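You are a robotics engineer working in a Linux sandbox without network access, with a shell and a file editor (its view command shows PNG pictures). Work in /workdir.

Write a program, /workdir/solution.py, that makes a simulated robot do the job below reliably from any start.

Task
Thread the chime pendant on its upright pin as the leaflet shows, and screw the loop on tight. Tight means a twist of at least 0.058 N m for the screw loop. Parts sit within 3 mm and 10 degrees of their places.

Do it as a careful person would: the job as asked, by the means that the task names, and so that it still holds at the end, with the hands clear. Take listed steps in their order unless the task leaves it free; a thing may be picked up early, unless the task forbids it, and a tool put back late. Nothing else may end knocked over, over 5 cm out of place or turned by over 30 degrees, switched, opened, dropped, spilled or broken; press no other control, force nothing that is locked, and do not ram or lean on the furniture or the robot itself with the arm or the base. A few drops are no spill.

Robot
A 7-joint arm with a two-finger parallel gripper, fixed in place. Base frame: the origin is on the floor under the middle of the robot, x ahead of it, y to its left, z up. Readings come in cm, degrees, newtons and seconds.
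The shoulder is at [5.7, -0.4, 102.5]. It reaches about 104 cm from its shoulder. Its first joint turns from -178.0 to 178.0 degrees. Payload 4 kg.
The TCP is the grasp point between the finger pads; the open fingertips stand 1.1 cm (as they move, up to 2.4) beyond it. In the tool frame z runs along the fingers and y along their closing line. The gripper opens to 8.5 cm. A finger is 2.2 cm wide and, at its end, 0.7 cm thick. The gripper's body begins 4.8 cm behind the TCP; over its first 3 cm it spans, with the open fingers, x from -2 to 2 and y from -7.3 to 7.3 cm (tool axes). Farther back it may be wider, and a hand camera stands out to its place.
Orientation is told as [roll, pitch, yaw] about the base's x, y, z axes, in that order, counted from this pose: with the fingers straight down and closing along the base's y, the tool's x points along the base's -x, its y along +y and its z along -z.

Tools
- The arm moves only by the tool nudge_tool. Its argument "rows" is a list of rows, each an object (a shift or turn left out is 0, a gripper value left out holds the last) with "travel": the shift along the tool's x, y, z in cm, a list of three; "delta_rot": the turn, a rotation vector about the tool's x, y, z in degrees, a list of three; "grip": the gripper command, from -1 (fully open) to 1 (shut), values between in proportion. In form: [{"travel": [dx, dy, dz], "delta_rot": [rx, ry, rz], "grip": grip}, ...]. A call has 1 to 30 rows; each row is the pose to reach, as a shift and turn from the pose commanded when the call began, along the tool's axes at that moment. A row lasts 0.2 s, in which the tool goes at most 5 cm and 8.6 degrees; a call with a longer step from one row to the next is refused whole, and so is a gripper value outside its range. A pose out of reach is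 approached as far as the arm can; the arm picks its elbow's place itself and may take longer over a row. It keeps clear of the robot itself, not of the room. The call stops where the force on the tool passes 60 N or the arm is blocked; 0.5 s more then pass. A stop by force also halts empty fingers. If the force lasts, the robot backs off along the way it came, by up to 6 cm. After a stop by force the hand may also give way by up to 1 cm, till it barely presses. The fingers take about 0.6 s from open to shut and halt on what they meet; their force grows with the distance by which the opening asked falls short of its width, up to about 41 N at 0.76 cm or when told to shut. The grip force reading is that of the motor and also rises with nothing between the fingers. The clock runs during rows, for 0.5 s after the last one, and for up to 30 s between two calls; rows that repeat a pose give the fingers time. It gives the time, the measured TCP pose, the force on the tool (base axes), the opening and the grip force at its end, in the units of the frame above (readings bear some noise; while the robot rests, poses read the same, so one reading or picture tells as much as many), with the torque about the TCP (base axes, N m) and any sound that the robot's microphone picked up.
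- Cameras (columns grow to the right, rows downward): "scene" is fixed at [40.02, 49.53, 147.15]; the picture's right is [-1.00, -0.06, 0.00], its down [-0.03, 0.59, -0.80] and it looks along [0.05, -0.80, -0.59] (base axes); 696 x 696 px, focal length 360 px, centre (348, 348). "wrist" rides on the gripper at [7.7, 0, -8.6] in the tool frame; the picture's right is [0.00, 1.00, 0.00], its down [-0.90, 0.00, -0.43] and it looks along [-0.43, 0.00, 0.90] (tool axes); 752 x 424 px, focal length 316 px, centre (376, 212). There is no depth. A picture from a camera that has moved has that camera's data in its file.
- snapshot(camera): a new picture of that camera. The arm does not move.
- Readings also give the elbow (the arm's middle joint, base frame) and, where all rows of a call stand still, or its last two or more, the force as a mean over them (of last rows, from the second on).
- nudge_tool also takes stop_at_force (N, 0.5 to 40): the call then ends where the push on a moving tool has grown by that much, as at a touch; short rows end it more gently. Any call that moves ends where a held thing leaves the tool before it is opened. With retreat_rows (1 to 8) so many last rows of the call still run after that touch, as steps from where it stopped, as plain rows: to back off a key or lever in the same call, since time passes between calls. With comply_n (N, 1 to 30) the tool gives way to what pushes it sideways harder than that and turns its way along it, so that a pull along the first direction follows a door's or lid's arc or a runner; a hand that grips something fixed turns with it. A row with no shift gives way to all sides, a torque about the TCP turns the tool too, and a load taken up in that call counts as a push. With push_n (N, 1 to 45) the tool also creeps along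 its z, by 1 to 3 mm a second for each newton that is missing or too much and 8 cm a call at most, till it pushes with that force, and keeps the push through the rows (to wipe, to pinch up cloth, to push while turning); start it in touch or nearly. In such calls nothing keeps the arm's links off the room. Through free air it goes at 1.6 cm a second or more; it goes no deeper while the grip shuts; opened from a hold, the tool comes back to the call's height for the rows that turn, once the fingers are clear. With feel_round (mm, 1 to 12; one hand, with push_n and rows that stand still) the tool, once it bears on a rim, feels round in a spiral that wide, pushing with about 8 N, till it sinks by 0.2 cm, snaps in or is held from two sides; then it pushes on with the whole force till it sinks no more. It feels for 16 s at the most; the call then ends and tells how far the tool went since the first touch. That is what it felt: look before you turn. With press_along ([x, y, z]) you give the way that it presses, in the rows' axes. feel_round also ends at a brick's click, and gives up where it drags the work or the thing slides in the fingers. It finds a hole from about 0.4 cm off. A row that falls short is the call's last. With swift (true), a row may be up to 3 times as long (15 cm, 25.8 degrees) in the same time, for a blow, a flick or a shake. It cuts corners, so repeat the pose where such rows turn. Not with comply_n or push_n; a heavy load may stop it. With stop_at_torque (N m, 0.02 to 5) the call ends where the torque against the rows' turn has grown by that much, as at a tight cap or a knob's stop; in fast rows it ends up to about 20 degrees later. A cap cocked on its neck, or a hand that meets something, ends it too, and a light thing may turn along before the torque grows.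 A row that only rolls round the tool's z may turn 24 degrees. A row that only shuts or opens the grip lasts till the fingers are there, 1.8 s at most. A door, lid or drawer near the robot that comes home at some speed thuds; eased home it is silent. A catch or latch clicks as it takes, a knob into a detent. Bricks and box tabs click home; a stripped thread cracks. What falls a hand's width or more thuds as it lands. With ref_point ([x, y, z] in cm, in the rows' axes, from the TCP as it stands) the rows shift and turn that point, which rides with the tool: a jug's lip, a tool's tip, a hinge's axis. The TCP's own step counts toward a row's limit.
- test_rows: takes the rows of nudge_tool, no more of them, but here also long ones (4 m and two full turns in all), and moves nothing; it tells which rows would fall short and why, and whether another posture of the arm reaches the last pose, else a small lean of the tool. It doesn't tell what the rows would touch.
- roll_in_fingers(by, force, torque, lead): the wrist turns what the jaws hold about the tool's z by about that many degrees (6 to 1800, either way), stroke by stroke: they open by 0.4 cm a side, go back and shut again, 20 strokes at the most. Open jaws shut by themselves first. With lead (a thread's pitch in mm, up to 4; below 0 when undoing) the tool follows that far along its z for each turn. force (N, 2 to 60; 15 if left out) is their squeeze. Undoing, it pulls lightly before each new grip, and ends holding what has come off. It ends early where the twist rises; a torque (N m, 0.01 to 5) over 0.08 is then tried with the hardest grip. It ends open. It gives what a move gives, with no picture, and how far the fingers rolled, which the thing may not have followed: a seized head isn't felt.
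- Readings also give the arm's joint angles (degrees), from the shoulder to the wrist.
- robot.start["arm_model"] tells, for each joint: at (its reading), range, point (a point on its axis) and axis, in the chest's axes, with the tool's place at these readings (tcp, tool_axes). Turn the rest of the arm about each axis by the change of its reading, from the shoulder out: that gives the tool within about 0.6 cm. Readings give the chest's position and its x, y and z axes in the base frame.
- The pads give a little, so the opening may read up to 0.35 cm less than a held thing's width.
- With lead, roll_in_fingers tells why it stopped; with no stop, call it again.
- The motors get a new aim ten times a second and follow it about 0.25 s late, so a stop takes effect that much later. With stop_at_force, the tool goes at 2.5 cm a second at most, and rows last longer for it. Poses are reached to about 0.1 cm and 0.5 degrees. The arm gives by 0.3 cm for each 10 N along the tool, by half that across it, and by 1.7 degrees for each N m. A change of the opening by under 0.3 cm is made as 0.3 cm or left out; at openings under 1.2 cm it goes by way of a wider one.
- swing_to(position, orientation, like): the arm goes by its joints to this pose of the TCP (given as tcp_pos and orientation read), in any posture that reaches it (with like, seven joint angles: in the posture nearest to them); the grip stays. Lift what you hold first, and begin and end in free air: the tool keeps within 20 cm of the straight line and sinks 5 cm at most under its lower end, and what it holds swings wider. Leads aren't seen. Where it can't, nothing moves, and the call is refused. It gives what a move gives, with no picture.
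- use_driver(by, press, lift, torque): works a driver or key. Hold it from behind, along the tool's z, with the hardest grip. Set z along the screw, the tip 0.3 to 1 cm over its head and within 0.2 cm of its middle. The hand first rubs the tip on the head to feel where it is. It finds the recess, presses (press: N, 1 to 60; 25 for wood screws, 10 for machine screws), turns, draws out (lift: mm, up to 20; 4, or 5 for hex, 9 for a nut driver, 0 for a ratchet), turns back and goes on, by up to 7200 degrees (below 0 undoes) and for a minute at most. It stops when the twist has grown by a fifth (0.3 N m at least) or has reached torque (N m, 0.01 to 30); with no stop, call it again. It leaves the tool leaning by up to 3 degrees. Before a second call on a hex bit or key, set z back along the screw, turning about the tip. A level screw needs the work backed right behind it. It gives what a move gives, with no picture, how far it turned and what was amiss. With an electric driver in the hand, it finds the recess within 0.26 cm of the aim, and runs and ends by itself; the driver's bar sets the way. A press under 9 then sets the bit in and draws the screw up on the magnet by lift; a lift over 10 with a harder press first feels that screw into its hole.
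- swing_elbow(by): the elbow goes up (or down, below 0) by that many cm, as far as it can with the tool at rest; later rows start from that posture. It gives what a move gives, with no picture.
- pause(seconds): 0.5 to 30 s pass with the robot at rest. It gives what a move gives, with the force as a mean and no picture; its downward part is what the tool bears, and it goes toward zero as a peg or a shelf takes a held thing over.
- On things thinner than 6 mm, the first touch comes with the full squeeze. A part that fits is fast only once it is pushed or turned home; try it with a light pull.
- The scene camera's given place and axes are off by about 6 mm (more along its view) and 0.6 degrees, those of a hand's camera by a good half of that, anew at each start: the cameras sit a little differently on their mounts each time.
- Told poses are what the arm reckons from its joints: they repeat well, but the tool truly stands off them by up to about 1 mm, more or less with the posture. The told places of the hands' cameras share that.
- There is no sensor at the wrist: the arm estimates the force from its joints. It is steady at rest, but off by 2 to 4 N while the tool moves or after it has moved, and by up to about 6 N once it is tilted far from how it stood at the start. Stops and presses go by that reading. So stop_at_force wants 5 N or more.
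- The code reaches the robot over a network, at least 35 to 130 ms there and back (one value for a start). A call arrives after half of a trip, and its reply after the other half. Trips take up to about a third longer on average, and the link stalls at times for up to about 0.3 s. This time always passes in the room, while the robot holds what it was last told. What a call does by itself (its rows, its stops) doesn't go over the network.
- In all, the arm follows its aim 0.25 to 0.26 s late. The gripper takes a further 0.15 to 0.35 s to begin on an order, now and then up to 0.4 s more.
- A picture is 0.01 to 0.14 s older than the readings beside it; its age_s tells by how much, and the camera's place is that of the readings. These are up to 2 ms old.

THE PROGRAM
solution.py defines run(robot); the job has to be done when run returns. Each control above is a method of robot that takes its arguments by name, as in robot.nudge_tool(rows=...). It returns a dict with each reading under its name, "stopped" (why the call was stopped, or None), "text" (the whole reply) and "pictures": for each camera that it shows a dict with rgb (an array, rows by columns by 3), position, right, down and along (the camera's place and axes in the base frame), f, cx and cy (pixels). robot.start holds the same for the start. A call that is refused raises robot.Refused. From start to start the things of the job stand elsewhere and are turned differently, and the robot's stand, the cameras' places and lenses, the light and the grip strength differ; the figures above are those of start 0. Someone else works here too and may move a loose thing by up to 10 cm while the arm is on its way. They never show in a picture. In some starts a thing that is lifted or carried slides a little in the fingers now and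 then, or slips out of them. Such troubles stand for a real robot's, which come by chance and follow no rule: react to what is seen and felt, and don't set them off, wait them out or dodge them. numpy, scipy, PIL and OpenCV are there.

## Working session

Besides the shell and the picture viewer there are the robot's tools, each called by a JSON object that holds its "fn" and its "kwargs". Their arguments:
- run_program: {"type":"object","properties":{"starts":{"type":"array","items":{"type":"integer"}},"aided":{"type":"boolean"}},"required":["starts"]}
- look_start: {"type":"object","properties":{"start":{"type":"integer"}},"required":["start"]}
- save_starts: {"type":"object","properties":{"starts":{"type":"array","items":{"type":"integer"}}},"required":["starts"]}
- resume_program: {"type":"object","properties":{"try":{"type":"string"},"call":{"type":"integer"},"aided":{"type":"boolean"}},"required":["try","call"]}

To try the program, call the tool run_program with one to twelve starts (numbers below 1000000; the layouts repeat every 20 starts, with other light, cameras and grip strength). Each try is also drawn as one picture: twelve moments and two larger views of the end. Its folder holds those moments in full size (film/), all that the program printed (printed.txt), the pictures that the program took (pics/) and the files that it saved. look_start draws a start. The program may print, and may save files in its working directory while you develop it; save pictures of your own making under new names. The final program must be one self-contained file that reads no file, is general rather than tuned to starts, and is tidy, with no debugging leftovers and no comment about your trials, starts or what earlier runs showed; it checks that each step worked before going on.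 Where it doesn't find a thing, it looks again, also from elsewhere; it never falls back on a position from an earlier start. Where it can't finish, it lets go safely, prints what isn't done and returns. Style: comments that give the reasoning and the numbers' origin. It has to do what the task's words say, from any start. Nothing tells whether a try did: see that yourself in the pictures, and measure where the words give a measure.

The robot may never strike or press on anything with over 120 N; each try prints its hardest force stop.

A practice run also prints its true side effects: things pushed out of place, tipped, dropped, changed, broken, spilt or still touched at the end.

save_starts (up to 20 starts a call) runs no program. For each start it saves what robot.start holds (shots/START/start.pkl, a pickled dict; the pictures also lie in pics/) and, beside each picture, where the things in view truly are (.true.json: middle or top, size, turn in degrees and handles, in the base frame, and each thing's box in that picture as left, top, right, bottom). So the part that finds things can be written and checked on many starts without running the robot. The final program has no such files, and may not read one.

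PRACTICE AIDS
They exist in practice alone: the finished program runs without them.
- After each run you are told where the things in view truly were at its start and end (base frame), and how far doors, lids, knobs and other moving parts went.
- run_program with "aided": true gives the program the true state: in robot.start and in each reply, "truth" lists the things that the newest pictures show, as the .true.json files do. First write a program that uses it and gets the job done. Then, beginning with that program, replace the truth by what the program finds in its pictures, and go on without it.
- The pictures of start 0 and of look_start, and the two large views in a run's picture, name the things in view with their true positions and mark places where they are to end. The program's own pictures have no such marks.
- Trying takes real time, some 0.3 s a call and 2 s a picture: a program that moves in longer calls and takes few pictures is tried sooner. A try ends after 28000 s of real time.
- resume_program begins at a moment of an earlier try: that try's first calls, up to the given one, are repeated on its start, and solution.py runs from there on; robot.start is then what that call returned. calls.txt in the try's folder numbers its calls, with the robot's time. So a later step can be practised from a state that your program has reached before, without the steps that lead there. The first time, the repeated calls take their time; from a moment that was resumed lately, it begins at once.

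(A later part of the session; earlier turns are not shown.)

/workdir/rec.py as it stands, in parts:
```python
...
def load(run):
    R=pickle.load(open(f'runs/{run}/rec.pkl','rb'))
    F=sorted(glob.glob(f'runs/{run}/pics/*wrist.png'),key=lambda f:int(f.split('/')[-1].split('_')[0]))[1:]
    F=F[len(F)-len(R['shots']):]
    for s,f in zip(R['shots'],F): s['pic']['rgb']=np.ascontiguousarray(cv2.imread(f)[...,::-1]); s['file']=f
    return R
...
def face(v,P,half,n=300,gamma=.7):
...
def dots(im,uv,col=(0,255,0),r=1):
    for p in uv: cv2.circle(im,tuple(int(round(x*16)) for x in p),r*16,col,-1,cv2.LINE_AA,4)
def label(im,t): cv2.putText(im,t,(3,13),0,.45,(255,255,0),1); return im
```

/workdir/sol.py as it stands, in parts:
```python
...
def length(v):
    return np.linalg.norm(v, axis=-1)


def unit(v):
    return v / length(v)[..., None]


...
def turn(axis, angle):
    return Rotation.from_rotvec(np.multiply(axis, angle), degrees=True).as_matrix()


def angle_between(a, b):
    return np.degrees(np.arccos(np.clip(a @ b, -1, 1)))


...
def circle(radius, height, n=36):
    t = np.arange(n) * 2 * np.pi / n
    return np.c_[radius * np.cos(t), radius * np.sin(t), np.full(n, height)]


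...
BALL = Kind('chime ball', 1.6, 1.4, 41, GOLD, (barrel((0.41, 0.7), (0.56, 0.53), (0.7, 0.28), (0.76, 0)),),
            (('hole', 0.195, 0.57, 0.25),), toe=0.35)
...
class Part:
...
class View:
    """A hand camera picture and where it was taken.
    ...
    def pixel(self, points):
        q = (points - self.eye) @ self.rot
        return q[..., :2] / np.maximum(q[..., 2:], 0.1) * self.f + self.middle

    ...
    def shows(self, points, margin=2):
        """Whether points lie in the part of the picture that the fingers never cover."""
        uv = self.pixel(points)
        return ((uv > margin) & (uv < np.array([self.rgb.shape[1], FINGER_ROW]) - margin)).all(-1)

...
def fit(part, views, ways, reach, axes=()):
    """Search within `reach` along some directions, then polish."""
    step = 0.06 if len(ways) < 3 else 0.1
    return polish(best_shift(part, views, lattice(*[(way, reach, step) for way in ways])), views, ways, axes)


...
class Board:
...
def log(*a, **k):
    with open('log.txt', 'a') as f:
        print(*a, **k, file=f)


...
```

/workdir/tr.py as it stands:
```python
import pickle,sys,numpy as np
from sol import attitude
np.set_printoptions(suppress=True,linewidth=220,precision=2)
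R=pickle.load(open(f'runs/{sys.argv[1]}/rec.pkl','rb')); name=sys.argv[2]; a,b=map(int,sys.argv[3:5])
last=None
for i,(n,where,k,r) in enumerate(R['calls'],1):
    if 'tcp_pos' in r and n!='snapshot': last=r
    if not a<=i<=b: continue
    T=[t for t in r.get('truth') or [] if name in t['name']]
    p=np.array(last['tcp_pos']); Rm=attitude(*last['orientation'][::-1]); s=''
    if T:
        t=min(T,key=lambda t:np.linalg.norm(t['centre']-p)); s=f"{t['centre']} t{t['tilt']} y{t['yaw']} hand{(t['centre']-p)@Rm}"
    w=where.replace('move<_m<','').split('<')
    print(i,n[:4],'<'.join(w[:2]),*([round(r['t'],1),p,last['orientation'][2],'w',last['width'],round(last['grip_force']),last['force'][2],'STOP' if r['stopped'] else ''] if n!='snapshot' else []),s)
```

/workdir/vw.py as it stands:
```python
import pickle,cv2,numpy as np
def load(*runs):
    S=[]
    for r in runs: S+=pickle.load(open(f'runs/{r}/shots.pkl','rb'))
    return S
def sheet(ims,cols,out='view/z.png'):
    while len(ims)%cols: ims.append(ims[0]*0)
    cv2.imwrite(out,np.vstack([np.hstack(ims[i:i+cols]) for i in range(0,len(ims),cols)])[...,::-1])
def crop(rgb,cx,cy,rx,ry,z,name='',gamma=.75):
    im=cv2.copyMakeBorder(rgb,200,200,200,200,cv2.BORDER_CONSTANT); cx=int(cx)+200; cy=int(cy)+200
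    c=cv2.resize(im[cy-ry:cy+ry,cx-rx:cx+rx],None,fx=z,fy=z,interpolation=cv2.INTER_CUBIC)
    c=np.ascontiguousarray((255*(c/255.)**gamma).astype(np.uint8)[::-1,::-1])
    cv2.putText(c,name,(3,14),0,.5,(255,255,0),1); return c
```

```bash
cd /workdir && sed -i "s/if not a<=i<=b: continue/if not a<=i<=b or n=='test_rows': continue/" tr.py; python tr.py 022_start35 "chime ball" 140 380 | grep 'hand\[' | grep -v tour | cut -c1-150
```

```text
142 nudg travel<rise 222.4 [ 65.36 -10.88 110.42] 109.5 w 8.51 0 -0.7  [69.8, -12.1, 90.8] t118 y-161.0 hand[ 2.6   1.46 19.93]
143 nudg travel<approach 225.6 [ 66.28 -11.28 110.43] 178.9 w 2.81 0 -0.9  [69.8, -12.1, 90.8] t118 y-161.0 hand[ 3.43  0.82 19.65]
144 nudg travel<approach 227.6 [ 70.6  -12.15  96.26] 179.0 w 2.81 0 0.5  [69.8, -12.1, 90.8] t118 y-161.0 hand[-0.84 -0.02  5.45]
145 snap picture<view [69.8, -12.1, 90.8] t118 y-161.0 hand[-0.84 -0.02  5.45]
146 nudg travel<pick 229.1 [ 70.57 -12.09  94.34] 179.0 w 2.81 0 -0.4  [69.8, -12.1, 90.8] t118 y-161.0 hand[-0.78  0.04  3.54]
147 nudg feel<pick 230.6 [ 70.56 -12.12  93.78] 179.0 w 2.81 0 -0.6 STOP [69.8, -12.1, 90.8] t118 y-161.0 hand[-0.79 -0.    2.97]
148 nudg feel<pick 231.9 [ 70.64 -12.08  94.08] 178.9 w 2.81 0 -1.8  [69.8, -12.1, 90.8] t118 y-161.0 hand[-0.82  0.05  3.28]
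149 nudg feel<pick 233.5 [ 70.65 -12.07  93.52] 179.0 w 2.81 0 -1.4 STOP [69.8, -12.1, 90.8] t118 y-161.0 hand[-0.9   0.06  2.7 ]
150 nudg feel<pick 234.7 [ 70.63 -12.08  93.78] 179.0 w 2.81 0 -1.3  [69.8, -12.1, 90.8] t118 y-161.0 hand[-0.85  0.04  2.98]
151 nudg feel<pick 236.2 [ 70.67 -12.05  93.27] 179.0 w 2.81 0 -1.1 STOP [69.8, -12.1, 90.8] t118 y-161.0 hand[-0.9   0.07  2.46]
152 nudg feel<pick 237.4 [ 70.55 -12.15  93.58] 179.0 w 2.81 0 -0.5  [69.8, -12.1, 90.8] t118 y-161.0 hand[-0.77 -0.02  2.78]
153 nudg feel<pick 239.0 [ 70.7  -12.14  92.88] 179.1 w 2.81 0 2.7  [69.8, -12.1, 90.8] t118 y-161.0 hand[-0.93 -0.03  2.07]
154 nudg grip<pick 240.5 [ 70.67 -12.11  92.81] 179.0 w 1.55 20 2.6  [69.9, -12.1, 90.8] t115 y-155.0 hand[-0.79  0.01  2.  ]
155 snap picture<view [69.9, -12.0, 90.8] t115 y-155.0 hand[-0.8  -0.09  2.  ]
156 nudg travel<lift 242.3 [ 70.62 -12.09  93.89] 179.0 w 1.55 20 -0.8  [69.9, -12.0, 91.9] t115 y-155.0 hand[-0.72 -0.07  1.99]
157 nudg travel<rise 243.8 [ 70.61 -12.13  97.75] 179.0 w 1.55 20 0.4  [69.8, -12.1, 95.8] t115 y-155.0 hand[-0.81 -0.01  1.95]
158 nudg travel<rise 245.4 [ 68.71 -11.74 106.34] 179.0 w 1.55 20 -0.2  [68.0, -11.7, 104.3] t115 y-155.0 hand[-0.71 -0.02  2.04]
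159 nudg travel<approach 249.1 [ 60.74   2.04 106.44] 93.0 w 1.55 20 -0.3  [60.7, 2.8, 104.4] t114 y119.0 hand[-0.77 -0.01  2.04]
160 nudg travel<approach 251.0 [60.7   2.06 95.82] 93.0 w 1.55 20 -0.5  [60.6, 2.8, 93.8] t114 y119.0 hand[-0.75  0.05  2.02]
161 nudg feel<put_down 253.6 [60.71  2.12 94.41] 93.0 w 1.55 20 -0.6  [60.6, 2.9, 92.4] t114 y119.0 hand[-0.79  0.06  2.01]
162 nudg grip<release 254.8 [60.72  2.12 94.42] 93.0 w 2.21 0 -0.6  [60.6, 2.9, 92.0] t114 y119.0 hand[-0.79  0.07  2.42]
163 nudg travel<rise 256.7 [ 60.74   2.03 106.39] 92.9 w 2.21 0 1.0  [60.6, 2.9, 92.0] t114 y119.0 hand[-0.93  0.05 14.39]
164 nudg travel<rise 259.6 [ 59.26   1.95 120.57] 93.4 w 2.21 0 0.4  [60.6, 2.9, 92.0] t114 y119.0 hand[-0.87 -0.65 28.6 ]
165 nudg travel<rise 260.4 [ 59.27   1.95 120.54] 93.4 w 2.21 0 0.4  [60.6, 2.9, 92.0] t114 y119.0 hand[-0.87 -0.64 28.57]
166 nudg travel<rise 262.2 [ 59.35   1.91 120.52] 92.8 w 2.21 0 -0.5  [60.6, 2.9, 92.0] t114 y119.0 hand[-0.93 -0.6  28.54]
167 nudg travel<rise 263.1 [ 59.34   1.91 120.54] 92.8 w 2.21 0 -0.4  [60.6, 2.9, 92.0] t114 y119.0 hand[-0.93 -0.61 28.56]
168 swin overview<check_board 267.0 [ 41.95   0.03 120.52] 24.7 w 2.21 0 0.0  [60.6, 2.9, 92.0] t114 y119.0 hand[-18.09  -5.19  28.55]
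169 nudg overview<check_board 268.5 [ 41.    -0.02 120.43] 18.2 w 8.51 0 -0.7  [60.6, 2.9, 92.0] t114 y119.0 hand[-17.14  -3.3   29.94]
170 snap picture<overview [60.6, 2.9, 92.0] t114 y119.0 hand[-17.14  -3.3   29.94]
182 nudg travel<rise 286.0 [ 54.64   2.14 110.43] 121.9 w 8.51 0 -0.9  [60.6, 2.9, 92.0] t114 y119.0 hand[ 2.54 -0.47 19.21]
183 nudg travel<approach 290.1 [ 60.67   2.85 110.41] 23.0 w 2.84 0 -0.3  [60.6, 2.9, 92.0] t114 y119.0 hand[ 0.04  0.01 18.41]
184 nudg travel<approach 291.9 [60.68  2.84 97.37] 23.1 w 2.84 0 -0.3  [60.6, 2.9, 92.0] t114 y119.0 hand[0.05 0.07 5.37]
185 snap picture<view [60.6, 2.9, 92.0] t114 y119.0 hand[0.05 0.07 5.37]
186 nudg travel<pick 293.3 [60.7   2.83 95.66] 23.1 w 2.84 0 -0.8  [60.6, 2.9, 92.0] t114 y119.0 hand[0.06 0.09 3.66]
187 nudg feel<pick 295.3 [60.71  2.82 93.92] 23.1 w 2.84 0 -0.8  [60.6, 2.9, 92.0] t114 y119.0 hand[0.07 0.11 1.92]
188 nudg grip<pick 296.8 [60.72  2.82 93.93] 23.1 w 1.55 18 -0.7  [60.6, 2.8, 92.0] t113 y119.0 hand[0.12 0.03 1.93]
189 snap picture<view [60.6, 2.8, 92.0] t113 y119.0 hand[0.12 0.03 1.93]
190 nudg travel<lift 298.7 [60.71  2.82 95.14] 23.1 w 1.55 18 -1.8  [60.6, 2.8, 93.2] t113 y119.0 hand[0.11 0.02 1.94]
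191 nudg travel<rise 299.9 [60.69  2.8  97.82] 23.1 w 1.55 17 -1.1  [60.6, 2.8, 95.9] t113 y119.0 hand[0.09 0.03 1.92]
192 nudg travel<rise 301.5 [ 60.72   2.88 106.34] 23.1 w 1.55 18 -0.3  [60.6, 2.9, 104.4] t113 y119.0 hand[0.1  0.06 1.94]
193 nudg travel<approach 304.8 [ 60.64   2.93 106.44] 93.1 w 1.55 18 -0.6  [60.6, 2.9, 104.5] t113 y-171.0 hand[0.02 0.03 1.94]
194 nudg travel<approach 306.6 [60.6   2.87 95.42] 93.1 w 1.55 18 -0.9  [60.5, 2.8, 93.5] t113 y-171.0 hand[0.06 0.09 1.92]
195 nudg feel<put_down 309.2 [60.67  2.88 94.02] 93.2 w 1.55 18 -0.1  [60.6, 2.9, 92.1] t113 y-171.0 hand[-0.03  0.06  1.92]
196 nudg grip<release 310.4 [60.67  2.88 94.03] 93.2 w 2.24 0 0.1  [60.7, 2.9, 92.0] t114 y-170.0 hand[-0.03 -0.05  2.03]
197 nudg travel<rise 312.3 [ 60.61   2.85 106.43] 93.1 w 2.24 0 -0.3  [60.7, 2.9, 92.0] t114 y-170.0 hand[-0.1  -0.12 14.43]
198 nudg travel<rise 315.4 [ 59.16   2.68 120.57] 92.7 w 2.24 0 -1.1  [60.7, 2.9, 92.0] t114 y-170.0 hand[ 0.   -0.85 28.6 ]
199 nudg travel<rise 316.3 [ 59.17   2.67 120.55] 92.7 w 2.24 0 -1.1  [60.7, 2.9, 92.0] t114 y-170.0 hand[-0.01 -0.84 28.58]
200 nudg travel<rise 317.7 [ 59.17   2.7  120.47] 92.7 w 2.24 0 -0.8  [60.7, 2.9, 92.0] t114 y-170.0 hand[-0.18 -0.99 28.49]
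201 swin overview<check_board 321.9 [ 42.03   0.   120.45] 24.9 w 2.24 0 -0.3  [60.7, 2.9, 92.0] t114 y-170.0 hand[-18.25  -5.13  28.4 ]
202 nudg overview<check_board 323.3 [ 40.94  -0.04 120.55] 18.3 w 8.51 0 -0.7  [60.7, 2.9, 92.0] t114 y-170.0 hand[-17.07  -3.62  30.16]
203 snap picture<overview [60.7, 2.9, 92.0] t114 y-170.0 hand[-17.07  -3.62  30.16]
213 nudg travel<rise 340.8 [ 55.88   3.04 110.41] 123.0 w 8.51 0 0.2  [60.7, 2.9, 92.0] t114 y-170.0 hand[ 2.68  0.94 18.82]
214 nudg travel<approach 344.8 [ 60.76   2.82 110.39] 22.9 w 2.77 0 -0.7  [60.7, 2.9, 92.0] t114 y-170.0 hand[-0.01  0.06 18.39]
215 nudg travel<approach 346.6 [60.79  2.87 97.47] 23.0 w 2.77 0 -0.2  [60.7, 2.9, 92.0] t114 y-170.0 hand[0.06 0.06 5.47]
216 snap picture<view [60.7, 2.9, 92.0] t114 y-170.0 hand[0.06 0.06 5.47]
217 nudg travel<pick 348.0 [60.82  2.87 95.7 ] 23.0 w 2.77 0 -0.7  [60.7, 2.9, 92.0] t114 y-170.0 hand[0.09 0.07 3.7 ]
218 nudg feel<pick 350.1 [60.89  2.89 94.02] 23.0 w 2.77 0 -0.6  [60.7, 2.9, 92.0] t114 y-170.0 hand[0.17 0.08 2.02]
219 nudg grip<pick 351.5 [60.89  2.89 94.03] 23.0 w 1.58 20 -0.6  [60.7, 2.9, 92.0] t114 y-170.0 hand[0.17 0.08 2.03]
220 snap picture<view [60.7, 2.9, 92.0] t114 y-170.0 hand[0.17 0.08 2.03]
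221 nudg travel<lift 353.3 [60.85  2.91 95.28] 23.0 w 1.58 21 -0.9  [60.7, 2.9, 93.2] t114 y-170.0 hand[0.14 0.05 2.08]
222 nudg travel<rise 354.5 [60.84  2.89 97.81] 23.0 w 1.58 20 -0.7  [60.7, 2.9, 95.7] t114 y-170.0 hand[0.12 0.06 2.11]
223 nudg travel<thread 356.2 [60.56 -3.11 97.83] 22.9 w 1.58 20 -0.7  [60.4, -3.1, 95.7] t114 y-171.0 hand[0.14 0.07 2.13]
224 nudg travel<rise 357.8 [ 60.55  -3.05 106.37] 22.9 w 1.58 20 -1.3  [60.4, -3.1, 104.3] t114 y-170.0 hand[0.16 0.01 2.07]
225 nudg travel<approach 360.6 [ 60.6  -10.07 106.89] 79.4 w 1.58 20 -0.4  [60.5, -10.1, 104.8] t114 y-114.0 hand[0.05 0.09 2.09]
226 snap picture<view [60.5, -10.1, 104.8] t114 y-114.0 hand[0.05 0.09 2.09]
227 nudg travel<settle 362.1 [ 60.61 -10.05 105.41] 79.3 w 1.58 21 -0.7  [60.5, -10.1, 103.3] t114 y-114.0 hand[0.07 0.1  2.11]
228 nudg feel<thread 364.0 [ 60.64 -10.01 105.13] 79.3 w 1.58 20 0.6 STOP [60.6, -10.1, 103.1] t112 y-114.0 hand[0.1  0.03 2.03]
229 nudg feel<thread 365.2 [ 60.62 -10.06 105.46] 79.8 w 1.58 21 -0.3  [60.5, -10.1, 103.4] t112 y-113.0 hand[0.07 0.1  2.06]
230 nudg feel<thread 367.4 [ 60.58  -9.99 104.84] 79.3 w 1.39 21 0.1 STOP [60.5, -10.0, 103.1] t89 y-99.0 hand[0.03 0.08 1.74]
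231 nudg feel<thread 368.6 [ 60.61 -10.03 105.11] 79.3 w 1.39 21 -1.1  [60.6, -10.0, 103.3] t89 y-99.0 hand[-0.02  0.02  1.81]
232 nudg feel<thread 370.4 [ 60.66 -10.02 104.82] 79.3 w 1.39 20 2.3  [60.6, -10.0, 103.1] t89 y-100.0 hand[-0.02  0.06  1.72]
233 snap picture<view [60.6, -10.0, 103.1] t89 y-100.0 hand[-0.02  0.06  1.72]
234 nudg travel<lift 372.3 [ 60.63 -10.02 105.77] 79.3 w 1.39 20 -1.5  [60.6, -10.0, 104.0] t89 y-100.0 hand[-0.02  0.03  1.77]
235 nudg travel<rise 373.6 [ 60.64 -10.03 106.36] 79.3 w 1.39 21 -1.1  [60.6, -10.0, 104.6] t89 y-100.0 hand[-0.03  0.04  1.76]
236 nudg travel<approach 376.0 [ 60.56   2.95 106.46] 92.9 w 1.39 20 -0.5  [60.5, 2.9, 104.7] t89 y-86.0 hand[0.05 0.06 1.76]
237 nudg travel<approach 377.8 [60.6   2.92 95.53] 92.9 w 1.39 21 -0.4  [60.5, 2.9, 93.8] t89 y-86.0 hand[0.02 0.1  1.73]
238 nudg feel<put_down 380.4 [60.57  2.94 94.1 ] 92.9 w 1.39 20 -0.1  [60.5, 2.9, 92.3] t89 y-86.0 hand[0.04 0.07 1.8 ]
239 nudg grip<release 382.0 [60.57  2.94 94.1 ] 93.4 w 2.15 0 0.2  [60.5, 3.0, 92.0] t90 y-88.0 hand[-0.06  0.07  2.1 ]
240 nudg travel<rise 383.8 [ 60.6    2.99 106.44] 93.4 w 2.15 0 0.5  [60.5, 3.0, 92.0] t90 y-88.0 hand[ 0.01  0.12 14.44]
241 nudg travel<rise 387.0 [ 59.36   2.8  120.39] 93.1 w 2.15 0 -0.7  [60.5, 3.0, 92.0] t90 y-88.0 hand[-0.04 -0.5  28.41]
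242 swin overview<check_board 391.2 [ 42.02  -0.03 120.45] 24.8 w 2.15 0 -1.0  [60.5, 3.0, 92.0] t90 y-88.0 hand[-18.1   -5.    28.42]
243 nudg overview<check_board 392.6 [ 40.95   0.03 120.5 ] 18.1 w 8.51 0 0.1  [60.5, 3.0, 92.0] t90 y-88.0 hand[-17.    -3.2   30.07]
244 snap picture<overview [60.5, 3.0, 92.0] t90 y-88.0 hand[-17.    -3.2   30.07]
254 nudg travel<rise 410.4 [ 55.88   3.04 110.4 ] 123.0 w 8.51 0 -0.3  [60.5, 3.0, 92.0] t90 y-88.0 hand[ 2.58  0.94 18.77]
255 nudg travel<approach 413.8 [ 60.59   3.   110.41] 43.2 w 2.87 0 -0.6  [60.5, 3.0, 92.0] t90 y-88.0 hand[ 0.1   0.13 18.41]
256 nudg travel<approach 415.6 [60.58  2.9  97.42] 43.3 w 2.87 0 -1.2  [60.5, 3.0, 92.0] t90 y-88.0 hand[-0.    0.15  5.42]
257 snap picture<view [60.5, 3.0, 92.0] t90 y-88.0 hand[-0.    0.15  5.42]
258 nudg travel<pick 417.1 [60.58  2.98 95.61] 43.3 w 2.87 0 -0.9  [60.5, 3.0, 92.0] t90 y-88.0 hand[0.05 0.08 3.61]
259 nudg feel<pick 419.1 [60.53  2.87 93.91] 43.3 w 2.87 0 -0.9  [60.5, 3.0, 92.0] t90 y-88.0 hand[-0.06  0.12  1.91]
260 nudg grip<pick 420.6 [60.54  2.88 93.93] 43.3 w 1.55 20 -0.9  [60.5, 2.9, 92.0] t90 y-88.0 hand[0.02 0.05 1.93]
261 snap picture<view [60.5, 2.9, 92.0] t90 y-88.0 hand[0.02 0.05 1.93]
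262 nudg travel<lift 422.4 [60.54  2.89 95.16] 43.3 w 1.55 20 -1.1  [60.5, 3.0, 93.2] t90 y-88.0 hand[-0.04  0.11  1.96]
263 nudg travel<rise 423.6 [60.57  2.88 97.87] 43.3 w 1.55 20 -0.7  [60.6, 3.0, 95.9] t90 y-88.0 hand[-0.1   0.08  1.97]
264 nudg travel<thread 425.2 [60.53 -3.02 97.82] 43.3 w 1.55 20 -0.2  [60.6, -3.0, 95.9] t90 y-88.0 hand[-0.06 -0.03  1.92]
265 nudg travel<rise 427.1 [ 60.59  -3.09 110.41] 43.2 w 1.55 20 -1.0  [60.6, -3.0, 108.4] t90 y-88.0 hand[-0.06  0.06  2.01]
266 nudg travel<approach 429.3 [ 58.62  -7.8  110.36] 76.3 w 1.55 20 -1.0  [58.7, -7.3, 108.5] t80 y-52.0 hand[-0.05  0.04  1.93]
267 nudg travel<approach 430.6 [ 58.47  -7.75 107.87] 76.3 w 1.55 20 -0.8  [58.6, -7.2, 106.0] t80 y-52.0 hand[-0.11  0.    1.95]
268 snap picture<view [58.6, -7.2, 106.0] t80 y-52.0 hand[-0.11  0.    1.95]
269 nudg travel<thread 432.1 [ 63.43  -8.91 107.82] 76.3 w 1.55 20 -0.3  [63.5, -8.4, 105.9] t80 y-52.0 hand[-0.05  0.05  1.99]
270 snap picture<view [63.5, -8.4, 105.9] t80 y-52.0 hand[-0.05  0.05  1.99]
271 nudg travel<thread 433.8 [ 60.5  -10.54 106.43] 76.3 w 1.55 20 0.1  [60.6, -10.0, 104.5] t80 y-52.0 hand[-0.08  0.03  2.  ]
272 nudg travel<settle 435.0 [ 60.46 -10.59 105.28] 76.3 w 1.55 20 -0.8  [60.5, -10.1, 103.4] t80 y-52.0 hand[-0.03  0.07  1.94]
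273 nudg settle<thread 436.4 [ 60.49 -10.48 105.28] 76.3 w 1.55 20 -1.0  [60.6, -10.0, 103.4] t80 y-52.0 hand[-0.04  0.    1.94]
274 nudg settle<thread 437.9 [ 60.46 -10.53 105.24] 76.3 w 1.55 20 -0.7  [60.5, -10.0, 103.4] t80 y-52.0 hand[-0.08  0.08  1.91]
275 nudg feel<thread 439.9 [ 60.53 -10.54 104.97] 76.4 w 1.55 21 0.1 STOP [60.6, -10.0, 103.1] t79 y-52.0 hand[-0.08  0.07  1.94]
276 nudg feel<thread 441.2 [ 60.51 -10.55 105.22] 76.4 w 1.55 20 -1.0  [60.6, -10.0, 103.3] t79 y-52.0 hand[-0.09  0.05  2.  ]
277 nudg feel<thread 443.2 [ 60.52 -10.59 104.98] 76.3 w 1.55 21 -0.1 STOP [60.6, -10.1, 103.1] t79 y-52.0 hand[-0.04  0.05  1.94]
278 nudg travel<lift 444.9 [ 60.48 -10.59 106.14] 76.3 w 1.55 20 -1.6  [60.6, -10.1, 104.3] t79 y-52.0 hand[-0.06  0.01  1.91]
279 nudg travel<rise 446.3 [ 60.48 -10.55 110.43] 76.3 w 1.55 20 -1.1  [60.6, -10.0, 108.5] t79 y-52.0 hand[-0.09  0.02  2.01]
280 nudg travel<approach 448.8 [ 60.64   2.85 110.43] 92.8 w 1.55 20 -0.4  [60.6, 2.9, 108.5] t90 y-38.0 hand[-0.06  0.04  1.93]
281 nudg travel<approach 450.8 [60.62  2.85 95.51] 92.8 w 1.55 20 -0.3  [60.6, 2.9, 93.5] t90 y-38.0 hand[-0.05  0.02  2.01]
282 nudg feel<put_down 453.4 [60.62  2.84 94.05] 92.8 w 1.55 20 -0.7  [60.6, 2.9, 92.1] t90 y-38.0 hand[-0.06  0.02  1.95]
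283 nudg grip<release 454.9 [60.62  2.84 94.07] 92.8 w 2.15 0 -0.8  [60.6, 2.9, 92.0] t90 y-39.0 hand[-0.06  0.02  2.07]
284 nudg travel<rise 456.8 [ 60.61   2.8  106.41] 92.8 w 2.15 0 -0.7  [60.6, 2.9, 92.0] t90 y-39.0 hand[-0.13  0.06 14.41]
285 nudg travel<rise 458.4 [ 60.02   2.73 119.6 ] 92.8 w 2.15 0 -0.4  [60.6, 2.9, 92.0] t90 y-39.0 hand[-0.14 -0.01 27.61]
286 nudg travel<rise 459.2 [ 59.83   2.72 119.85] 92.8 w 2.15 0 -0.5  [60.6, 2.9, 92.0] t90 y-39.0 hand[-0.09 -0.24 27.86]
287 nudg travel<rise 460.6 [ 59.52   2.7  120.61] 92.8 w 2.15 0 -0.2  [60.6, 2.9, 92.0] t90 y-39.0 hand[-0.1  -0.14 28.63]
288 nudg travel<rise 461.4 [ 59.53   2.69 120.6 ] 92.8 w 2.15 0 -0.1  [60.6, 2.9, 92.0] t90 y-39.0 hand[-0.11 -0.13 28.62]
289 swin overview<check_board 465.7 [ 41.98   0.   120.47] 25.2 w 2.15 0 0.1  [60.6, 2.9, 92.0] t90 y-39.0 hand[-17.93  -5.25  28.57]
290 nudg overview<check_board 467.1 [ 41.04   0.03 120.56] 17.7 w 8.51 0 -0.6  [60.6, 2.9, 92.0] t90 y-39.0 hand[-17.1   -3.21  30.06]
291 snap picture<overview [60.6, 2.9, 92.0] t90 y-39.0 hand[-17.1   -3.21  30.06]
301 nudg travel<rise 484.6 [ 54.82   2.86 110.38] 123.0 w 8.51 0 -0.4  [60.6, 2.9, 92.0] t90 y-39.0 hand[ 3.21  0.05 19.  ]
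302 nudg travel<approach 487.9 [ 60.68   2.98 110.39] 53.0 w 2.87 0 0.5  [60.6, 2.9, 92.0] t90 y-39.0 hand[ 0.05  0.08 18.39]
303 nudg travel<approach 489.7 [60.58  2.91 97.46] 53.0 w 2.87 0 -1.4  [60.6, 2.9, 92.0] t90 y-39.0 hand[-0.02 -0.    5.46]
304 snap picture<view [60.6, 2.9, 92.0] t90 y-39.0 hand[-0.02 -0.    5.46]
305 nudg travel<pick 491.1 [60.56  2.87 95.62] 53.0 w 2.87 0 -0.3  [60.6, 2.9, 92.0] t90 y-39.0 hand[-0.05 -0.    3.62]
306 nudg feel<pick 493.1 [60.63  2.82 93.87] 53.0 w 2.87 0 -0.5  [60.6, 2.9, 92.0] t90 y-39.0 hand[-0.05  0.08  1.87]
307 nudg grip<pick 494.6 [60.63  2.81 93.88] 53.0 w 1.55 18 -0.6  [60.6, 2.9, 92.1] t90 y-38.0 hand[-0.06  0.08  1.78]
308 snap picture<view [60.6, 2.9, 92.1] t90 y-38.0 hand[-0.06  0.08  1.78]
309 nudg travel<lift 496.4 [60.61  2.81 95.1 ] 53.0 w 1.55 19 0.3  [60.6, 2.9, 93.3] t90 y-38.0 hand[-0.07  0.07  1.8 ]
310 nudg travel<rise 497.6 [60.63  2.85 97.81] 53.0 w 1.55 19 -0.3  [60.6, 2.9, 96.0] t90 y-38.0 hand[-0.03  0.06  1.81]
311 nudg travel<thread 499.2 [60.56 -3.04 97.83] 53.0 w 1.55 19 -0.5  [60.6, -3.0, 96.0] t90 y-38.0 hand[-0.06 -0.    1.83]
312 nudg travel<rise 501.1 [ 60.55  -3.02 110.44] 53.0 w 1.55 19 0.5  [60.6, -2.9, 108.6] t90 y-38.0 hand[-0.13  0.04  1.84]
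313 nudg travel<approach 503.1 [ 58.52  -8.24 110.4 ] 75.8 w 1.55 18 -0.7  [58.6, -7.6, 108.7] t72 y-15.0 hand[-0.09  0.08  1.81]
314 nudg travel<approach 504.3 [ 58.45  -8.11 107.94] 75.9 w 1.55 18 -0.3  [58.6, -7.5, 106.3] t72 y-15.0 hand[-0.1   0.01  1.75]
315 snap picture<view [58.6, -7.5, 106.3] t72 y-15.0 hand[-0.1   0.01  1.75]
316 nudg travel<thread 505.9 [ 63.32  -9.34 107.92] 75.8 w 1.55 18 -1.1  [63.4, -8.7, 106.2] t72 y-15.0 hand[-0.09  0.08  1.83]
317 snap picture<view [63.4, -8.7, 106.3] t72 y-15.0 hand[-0.12  0.08  1.74]
318 nudg travel<thread 507.6 [ 60.25 -10.68 106.35] 75.8 w 1.55 19 0.2  [60.4, -10.1, 104.7] t72 y-15.0 hand[-0.07 -0.    1.75]
319 nudg travel<settle 508.8 [ 60.25 -10.76 105.12] 75.8 w 1.55 18 0.2  [60.4, -10.1, 103.5] t72 y-15.0 hand[-0.15  0.02  1.75]
320 nudg feel<thread 510.9 [ 60.4  -10.77 104.76] 76.0 w 1.55 19 1.5 STOP [60.5, -10.1, 103.1] t72 y-15.0 hand[-0.13  0.08  1.79]
321 nudg feel<thread 512.1 [ 60.2  -10.74 105.01] 75.8 w 1.55 19 -0.2  [60.3, -10.1, 103.4] t72 y-15.0 hand[-0.13  0.06  1.73]
322 nudg feel<thread 514.1 [ 60.29 -10.69 104.72] 75.9 w 1.55 18 4.5  [60.4, -10.1, 103.1] t72 y-15.0 hand[-0.08  0.05  1.73]
323 nudg travel<lift 515.9 [ 60.25 -10.73 105.5 ] 75.8 w 1.55 19 -1.5  [60.4, -10.1, 103.8] t72 y-15.0 hand[-0.1   0.01  1.82]
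324 nudg travel<lift 517.1 [ 60.35 -10.69 105.88] 75.8 w 1.55 18 -2.1  [60.5, -10.1, 104.2] t72 y-15.0 hand[-0.06  0.    1.79]
325 nudg travel<rise 518.5 [ 60.25 -10.69 110.45] 75.8 w 1.55 18 -2.0  [60.4, -10.1, 108.8] t72 y-15.0 hand[-0.07  0.01  1.76]
326 nudg travel<approach 520.9 [ 60.46   2.75 110.4 ] 93.0 w 1.55 19 -0.2  [60.4, 2.9, 108.6] t90 y2.0 hand[-0.15  0.06  1.8 ]
327 nudg travel<approach 523.0 [60.45  2.67 95.55] 93.0 w 1.55 18 0.2  [60.4, 2.8, 93.9] t90 y2.0 hand[-0.13  0.05  1.65]
328 nudg feel<put_down 525.6 [60.43  2.76 94.04] 93.0 w 1.55 19 0.0  [60.4, 2.9, 92.4] t90 y2.0 hand[-0.14  0.03  1.64]
329 nudg grip<release 526.8 [60.43  2.76 94.05] 93.0 w 2.24 0 0.0  [60.5, 2.9, 92.0] t90 y2.0 hand[-0.14 -0.07  2.05]
330 nudg travel<rise 528.7 [ 60.47   2.75 106.45] 93.0 w 2.21 0 -0.1  [60.5, 2.9, 92.0] t90 y2.0 hand[-0.15 -0.01 14.45]
331 nudg travel<rise 531.3 [ 59.44   2.67 120.56] 92.9 w 2.24 0 0.3  [60.5, 2.9, 92.0] t90 y2.0 hand[-0.23 -0.17 28.58]
332 nudg travel<rise 532.1 [ 59.44   2.66 120.55] 92.9 w 2.24 0 0.3  [60.5, 2.9, 92.0] t90 y2.0 hand[-0.24 -0.17 28.57]
333 nudg travel<rise 534.3 [ 59.38   2.55 120.59] 92.8 w 2.24 0 -0.8  [60.5, 2.9, 92.0] t90 y2.0 hand[-0.1  -0.29 28.61]
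334 nudg travel<rise 535.1 [ 59.38   2.56 120.58] 92.8 w 2.24 0 -0.8  [60.5, 2.9, 92.0] t90 y2.0 hand[-0.09 -0.29 28.6 ]
335 swin overview<check_board 539.3 [ 41.98  -0.03 120.48] 25.2 w 2.21 0 -0.4  [60.5, 2.9, 92.0] t90 y2.0 hand[-17.86  -5.23  28.57]
336 nudg overview<check_board 541.2 [ 40.98   0.03 120.53] 17.9 w 8.51 0 -0.8  [60.5, 2.9, 92.0] t90 y2.0 hand[-17.05  -3.22  30.03]
337 snap picture<overview [60.5, 2.9, 92.0] t90 y2.0 hand[-17.05  -3.22  30.03]
347 nudg travel<rise 558.7 [ 54.71   2.75 110.38] 122.5 w 8.51 0 0.2  [60.5, 2.9, 92.0] t90 y2.0 hand[ 2.92 -0.07 19.05]
348 nudg travel<approach 562.0 [ 60.61   2.87 110.37] 53.0 w 2.84 0 -0.1  [60.5, 2.9, 92.0] t90 y2.0 hand[ 0.07  0.07 18.37]
349 nudg travel<approach 563.8 [60.6   2.8  97.44] 53.0 w 2.84 0 -0.3  [60.5, 2.9, 92.0] t90 y2.0 hand[-0.01  0.13  5.44]
350 snap picture<view [60.5, 2.9, 92.0] t90 y2.0 hand[-0.01  0.13  5.44]
351 nudg travel<pick 565.2 [60.63  2.85 95.59] 53.0 w 2.84 0 0.5  [60.5, 2.9, 92.0] t90 y2.0 hand[0.04 0.13 3.59]
352 nudg feel<pick 567.3 [60.61  2.86 93.94] 53.0 w 2.84 0 1.5  [60.5, 2.9, 92.0] t90 y2.0 hand[0.04 0.11 1.94]
353 nudg grip<pick 568.7 [60.62  2.87 93.95] 53.0 w 1.55 20 1.7  [60.6, 2.9, 92.0] t90 y2.0 hand[-0.01  0.03  1.95]
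354 snap picture<view [60.6, 2.9, 92.0] t90 y2.0 hand[-0.01  0.03  1.95]
355 nudg travel<lift 570.5 [60.59  2.85 95.12] 53.0 w 1.55 20 0.6  [60.5, 2.9, 93.1] t90 y2.0 hand[0.02 0.1  2.02]
356 nudg travel<rise 571.8 [60.6   2.85 97.83] 53.0 w 1.55 20 0.8  [60.5, 2.8, 95.8] t90 y2.0 hand[0.1  0.05 2.03]
357 nudg travel<thread 573.4 [60.6  -3.05 97.75] 53.0 w 1.55 20 -1.0  [60.5, -3.0, 95.8] t90 y2.0 hand[0.02 0.11 1.95]
358 nudg travel<rise 575.2 [ 60.56  -3.08 110.38] 53.0 w 1.55 21 -0.1  [60.5, -3.1, 108.4] t90 y2.0 hand[0.06 0.04 1.98]
359 nudg travel<approach 577.1 [ 58.58  -8.03 110.45] 75.9 w 1.55 21 -1.2  [58.7, -7.5, 108.6] t78 y26.0 hand[-0.01  0.02  1.93]
360 nudg travel<approach 578.3 [ 58.42  -8.02 107.97] 75.9 w 1.55 21 -1.3  [58.6, -7.5, 106.1] t78 y26.0 hand[-0.01 -0.04  1.95]
361 snap picture<view [58.6, -7.5, 106.1] t78 y26.0 hand[-0.01 -0.04  1.95]
362 nudg travel<thread 580.0 [ 63.42  -9.17 107.93] 75.9 w 1.55 20 -0.8  [63.5, -8.6, 106.0] t78 y26.0 hand[-0.02  0.06  2.01]
363 snap picture<view [63.5, -8.7, 106.0] t78 y26.0 hand[0.08 0.03 1.99]
364 nudg travel<thread 581.7 [ 60.3  -10.37 106.3 ] 75.9 w 1.55 20 -0.8  [60.4, -9.8, 104.4] t78 y26.0 hand[-0.03  0.04  1.99]
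365 nudg travel<settle 583.0 [ 60.26 -10.35 105.1 ] 75.9 w 1.55 20 -1.2  [60.3, -9.8, 103.2] t78 y26.0 hand[0.   0.09 1.98]
366 nudg settle<thread 584.4 [ 60.35 -10.44 105.12] 75.9 w 1.55 20 -0.7  [60.5, -9.9, 103.2] t78 y26.0 hand[-0.01 -0.02  2.  ]
367 nudg settle<thread 585.8 [ 60.3  -10.4  105.05] 75.9 w 1.55 20 -1.0  [60.4, -9.8, 103.2] t78 y26.0 hand[-0.07  0.05  1.95]
368 nudg feel<thread 587.6 [ 60.38 -10.35 104.94] 75.9 w 1.55 20 -0.3 STOP [60.5, -9.8, 103.1] t81 y26.0 hand[-0.03  0.01  1.92]
369 nudg feel<thread 588.9 [ 60.22 -10.42 105.21] 75.9 w 1.55 20 -1.1  [60.3, -9.9, 103.4] t81 y26.0 hand[-0.    0.05  1.88]
370 nudg feel<thread 590.8 [ 60.29 -10.42 104.91] 75.9 w 1.55 20 0.5 STOP [60.4, -9.9, 103.1] t81 y26.0 hand[-0.01  0.01  1.89]
371 nudg travel<lift 592.5 [ 60.21 -10.42 106.09] 75.9 w 1.55 20 -0.9  [60.3, -9.9, 104.2] t81 y26.0 hand[0.02 0.04 1.96]
372 nudg travel<rise 594.0 [ 60.22 -10.4  110.39] 75.9 w 1.55 20 0.4  [60.3, -9.9, 108.5] t81 y26.0 hand[0.04 0.04 1.96]
373 nudg travel<approach 596.4 [ 60.38   2.98 110.38] 93.1 w 1.55 20 0.2  [60.3, 3.0, 108.4] t93 y43.0 hand[-0.02  0.09  1.98]
374 nudg travel<approach 598.5 [60.37  2.94 95.61] 93.1 w 1.55 20 -0.6  [60.3, 3.0, 93.7] t93 y43.0 hand[-0.06  0.07  1.91]
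375 nudg feel<put_down 601.1 [60.39  2.95 94.1 ] 93.1 w 1.55 20 0.6  [60.3, 3.0, 92.1] t93 y43.0 hand[-0.05  0.09  2.  ]
376 nudg grip<release 602.3 [60.39  2.95 94.12] 93.1 w 2.24 0 0.6  [60.3, 3.0, 92.0] t90 y44.0 hand[-0.05  0.09  2.12]
377 nudg travel<rise 604.2 [ 60.39   2.96 106.42] 93.1 w 2.24 0 -0.7  [60.3, 3.0, 92.0] t90 y44.0 hand[-0.04  0.14 14.42]
```

```bash
cd /workdir && cat > u6.py <<'E'
import sys,time
from sol import *
from rec import *
R=load(sys.argv[1]); name=sys.argv[2]
b=Board(*R['board'])
ims=[]
for a,c in eval(sys.argv[3]):
  for s in R['shots']:
    if not a<=s['call']<=c: continue
    T=[t for t in s['truth'] if name in t['name']]
    if not T: continue
    v=View(s['pic'],R['mount'],R['drift'],b.balance)
    im,to=face(v,np.array(T[0]['centre']),1.3,n=200,gamma=.9); ims.append(label(im,f"{s['call']} t{T[0]['tilt']} y{T[0]['yaw']:.0f} d{length(v.eye-T[0]['centre']):.0f}"))
sheet(ims,6)
E
python u6.py 022_start35 "chime ball" "[(171,189),(204,220),(245,261),(292,308)]"
```

```text
(no output)
```

View /workdir/view/z.png

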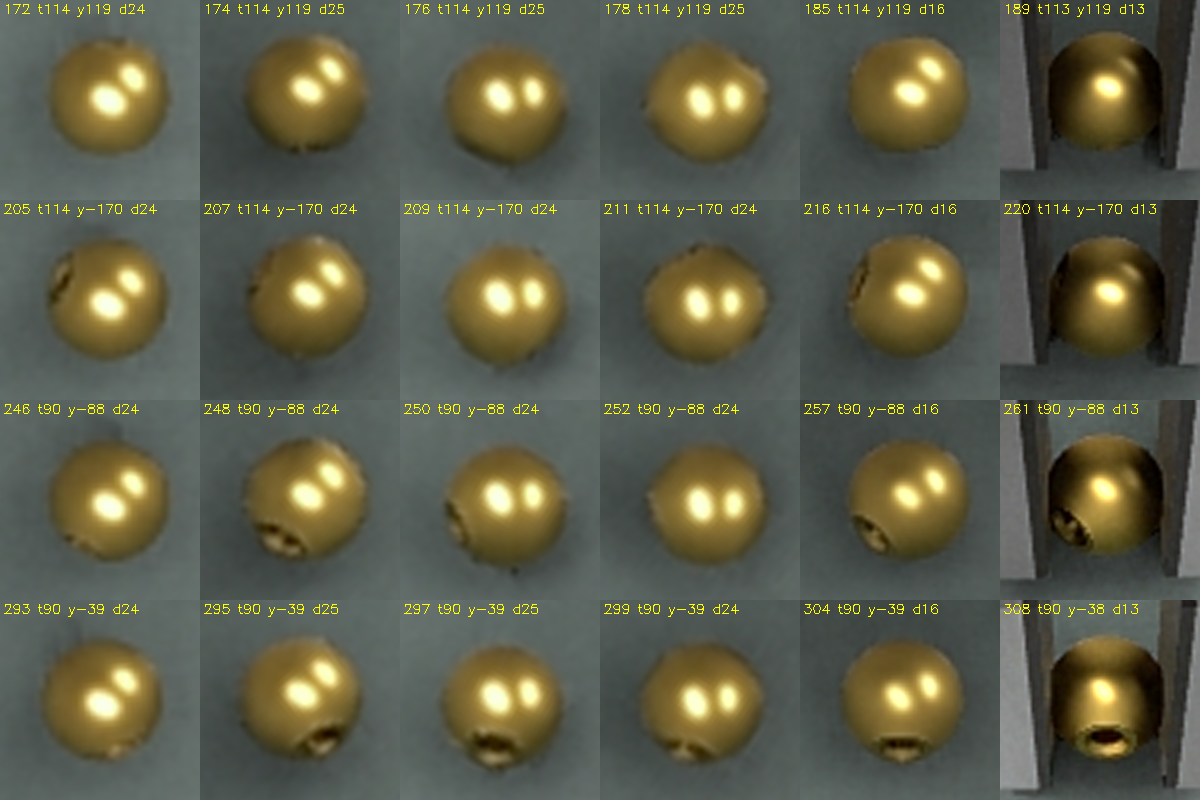

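```bash
cd /workdir && cat > u7.py <<'E'
import sys,time,glob
from sol import *
from rec import *
def hole_axis(part, views):
    axes=np.array([turn(Z,way)@turn(Y,tilt)@Z for tilt in range(0,91,3) for way in np.arange(0,360,min(360,3/np.sin(np.radians(tilt+0.1))))])
    across=unit(np.cross(axes,[0.01,0.02,1]+0*axes)); up=np.cross(axes,across)
    disc=np.vstack([circle(0.1,0.57,4),circle(0.2,0.6,8),circle(0.33,0.68,8)])
    total=0
    for v in views:
        size=int(0.9*v.f/length(v.eye-part.centre))|1
        dark=cv2.morphologyEx(np.log(v.rgb[...,:2].sum(2)+20),cv2.MORPH_BLACKHAT,cv2.getStructuringElement(cv2.MORPH_ELLIPSE,(size,size)))
        facing=axes@unit(v.eye-part.centre)
        pts=part.centre+disc[:,0,None]*across[:,None]+disc[:,1,None]*up[:,None]+disc[:,2,None]*(axes*np.sign(facing)[:,None])[:,None]
        total=total+np.minimum(np.abs(facing),0.6)*cv2.remap(dark,v.pixel(pts).astype(np.float32),None,cv2.INTER_LINEAR).mean(1)
    return axes[total.argmax()],total.max()/len(views),axes,total/len(views)
if __name__=='__main__':
  ims=[]
  for d in sorted(glob.glob('runs/02*/rec.pkl')):
    run=d.split('/')[1]; R=load(run); b=Board(*R['board'])
    G={}
    for s in R['shots']:
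        T=[t for t in s['truth'] or [] if 'chime ball' in t['name']]
        if not T or s['step']!=3 or not ('search' in s['name'] or 'pick' in s['name']): continue
        t=T[0]; v=View(s['pic'],R['mount'],R['drift'],b.balance); c=np.array(t['centre'])
        if length(v.eye-c)>27 or not v.shows(c,15): continue
        key=(round(c[0]),round(c[1]),round(t['tilt']/10),round(t['yaw']/25),length(v.eye-c)<14)
        G.setdefault(key,[]).append((s,v,t))
    for k,g in G.items():
        vs=[v for _,v,_ in g]; t=g[-1][2]
        p=fit(Part(BALL,np.array(t['centre']),np.eye(3)),vs,(X,Y),0.2)
        a,sc,axes,tot=hole_axis(p,vs)
        second=tot[np.abs(axes@a)<0.85].max()
        print(run,g[0][0]['call'],len(vs),'hand' if k[-1] else '    ',t['tilt'],round(angle_between(a,Z)),round(np.degrees(np.arctan2(a[1],a[0]))),f'{sc:.3f} {second:.3f}')
        v=vs[-1]; im,to=face(v,p.centre,1.2,n=150,gamma=.9); e=a*np.sign(a@(v.eye-p.centre)); dots(im,to(v.pixel(p.centre+0.6*e[None])),r=2); ims.append(label(im,f"{g[0][0]['call']} t{t['tilt']} {sc:.2f}"))
  sheet(ims,8)
E
python u7.py
```

```text
020_start15 393 1      0 9 -19 0.578 0.358
021_start16 193 5      0 9 38 0.243 0.148
022_start12 197 1      0 9 -19 0.610 0.383
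022_start23 105 1      0 6 56 0.413 0.264
022_start3 97 1      0 6 -21 0.433 0.229
022_start30 98 1      0 6 56 0.415 0.252
022_start35 100 1      0 6 -21 0.523 0.287
022_start35 134 4      118 63 128 0.143 0.114
022_start35 172 5      114 30 -61 0.055 0.038
022_start35 205 5      114 24 -44 0.056 0.039
022_start35 246 5      90 87 3 0.065 0.051
022_start35 293 5      90 87 51 0.181 0.092
022_start35 339 5      90 84 -92 0.101 0.070
```

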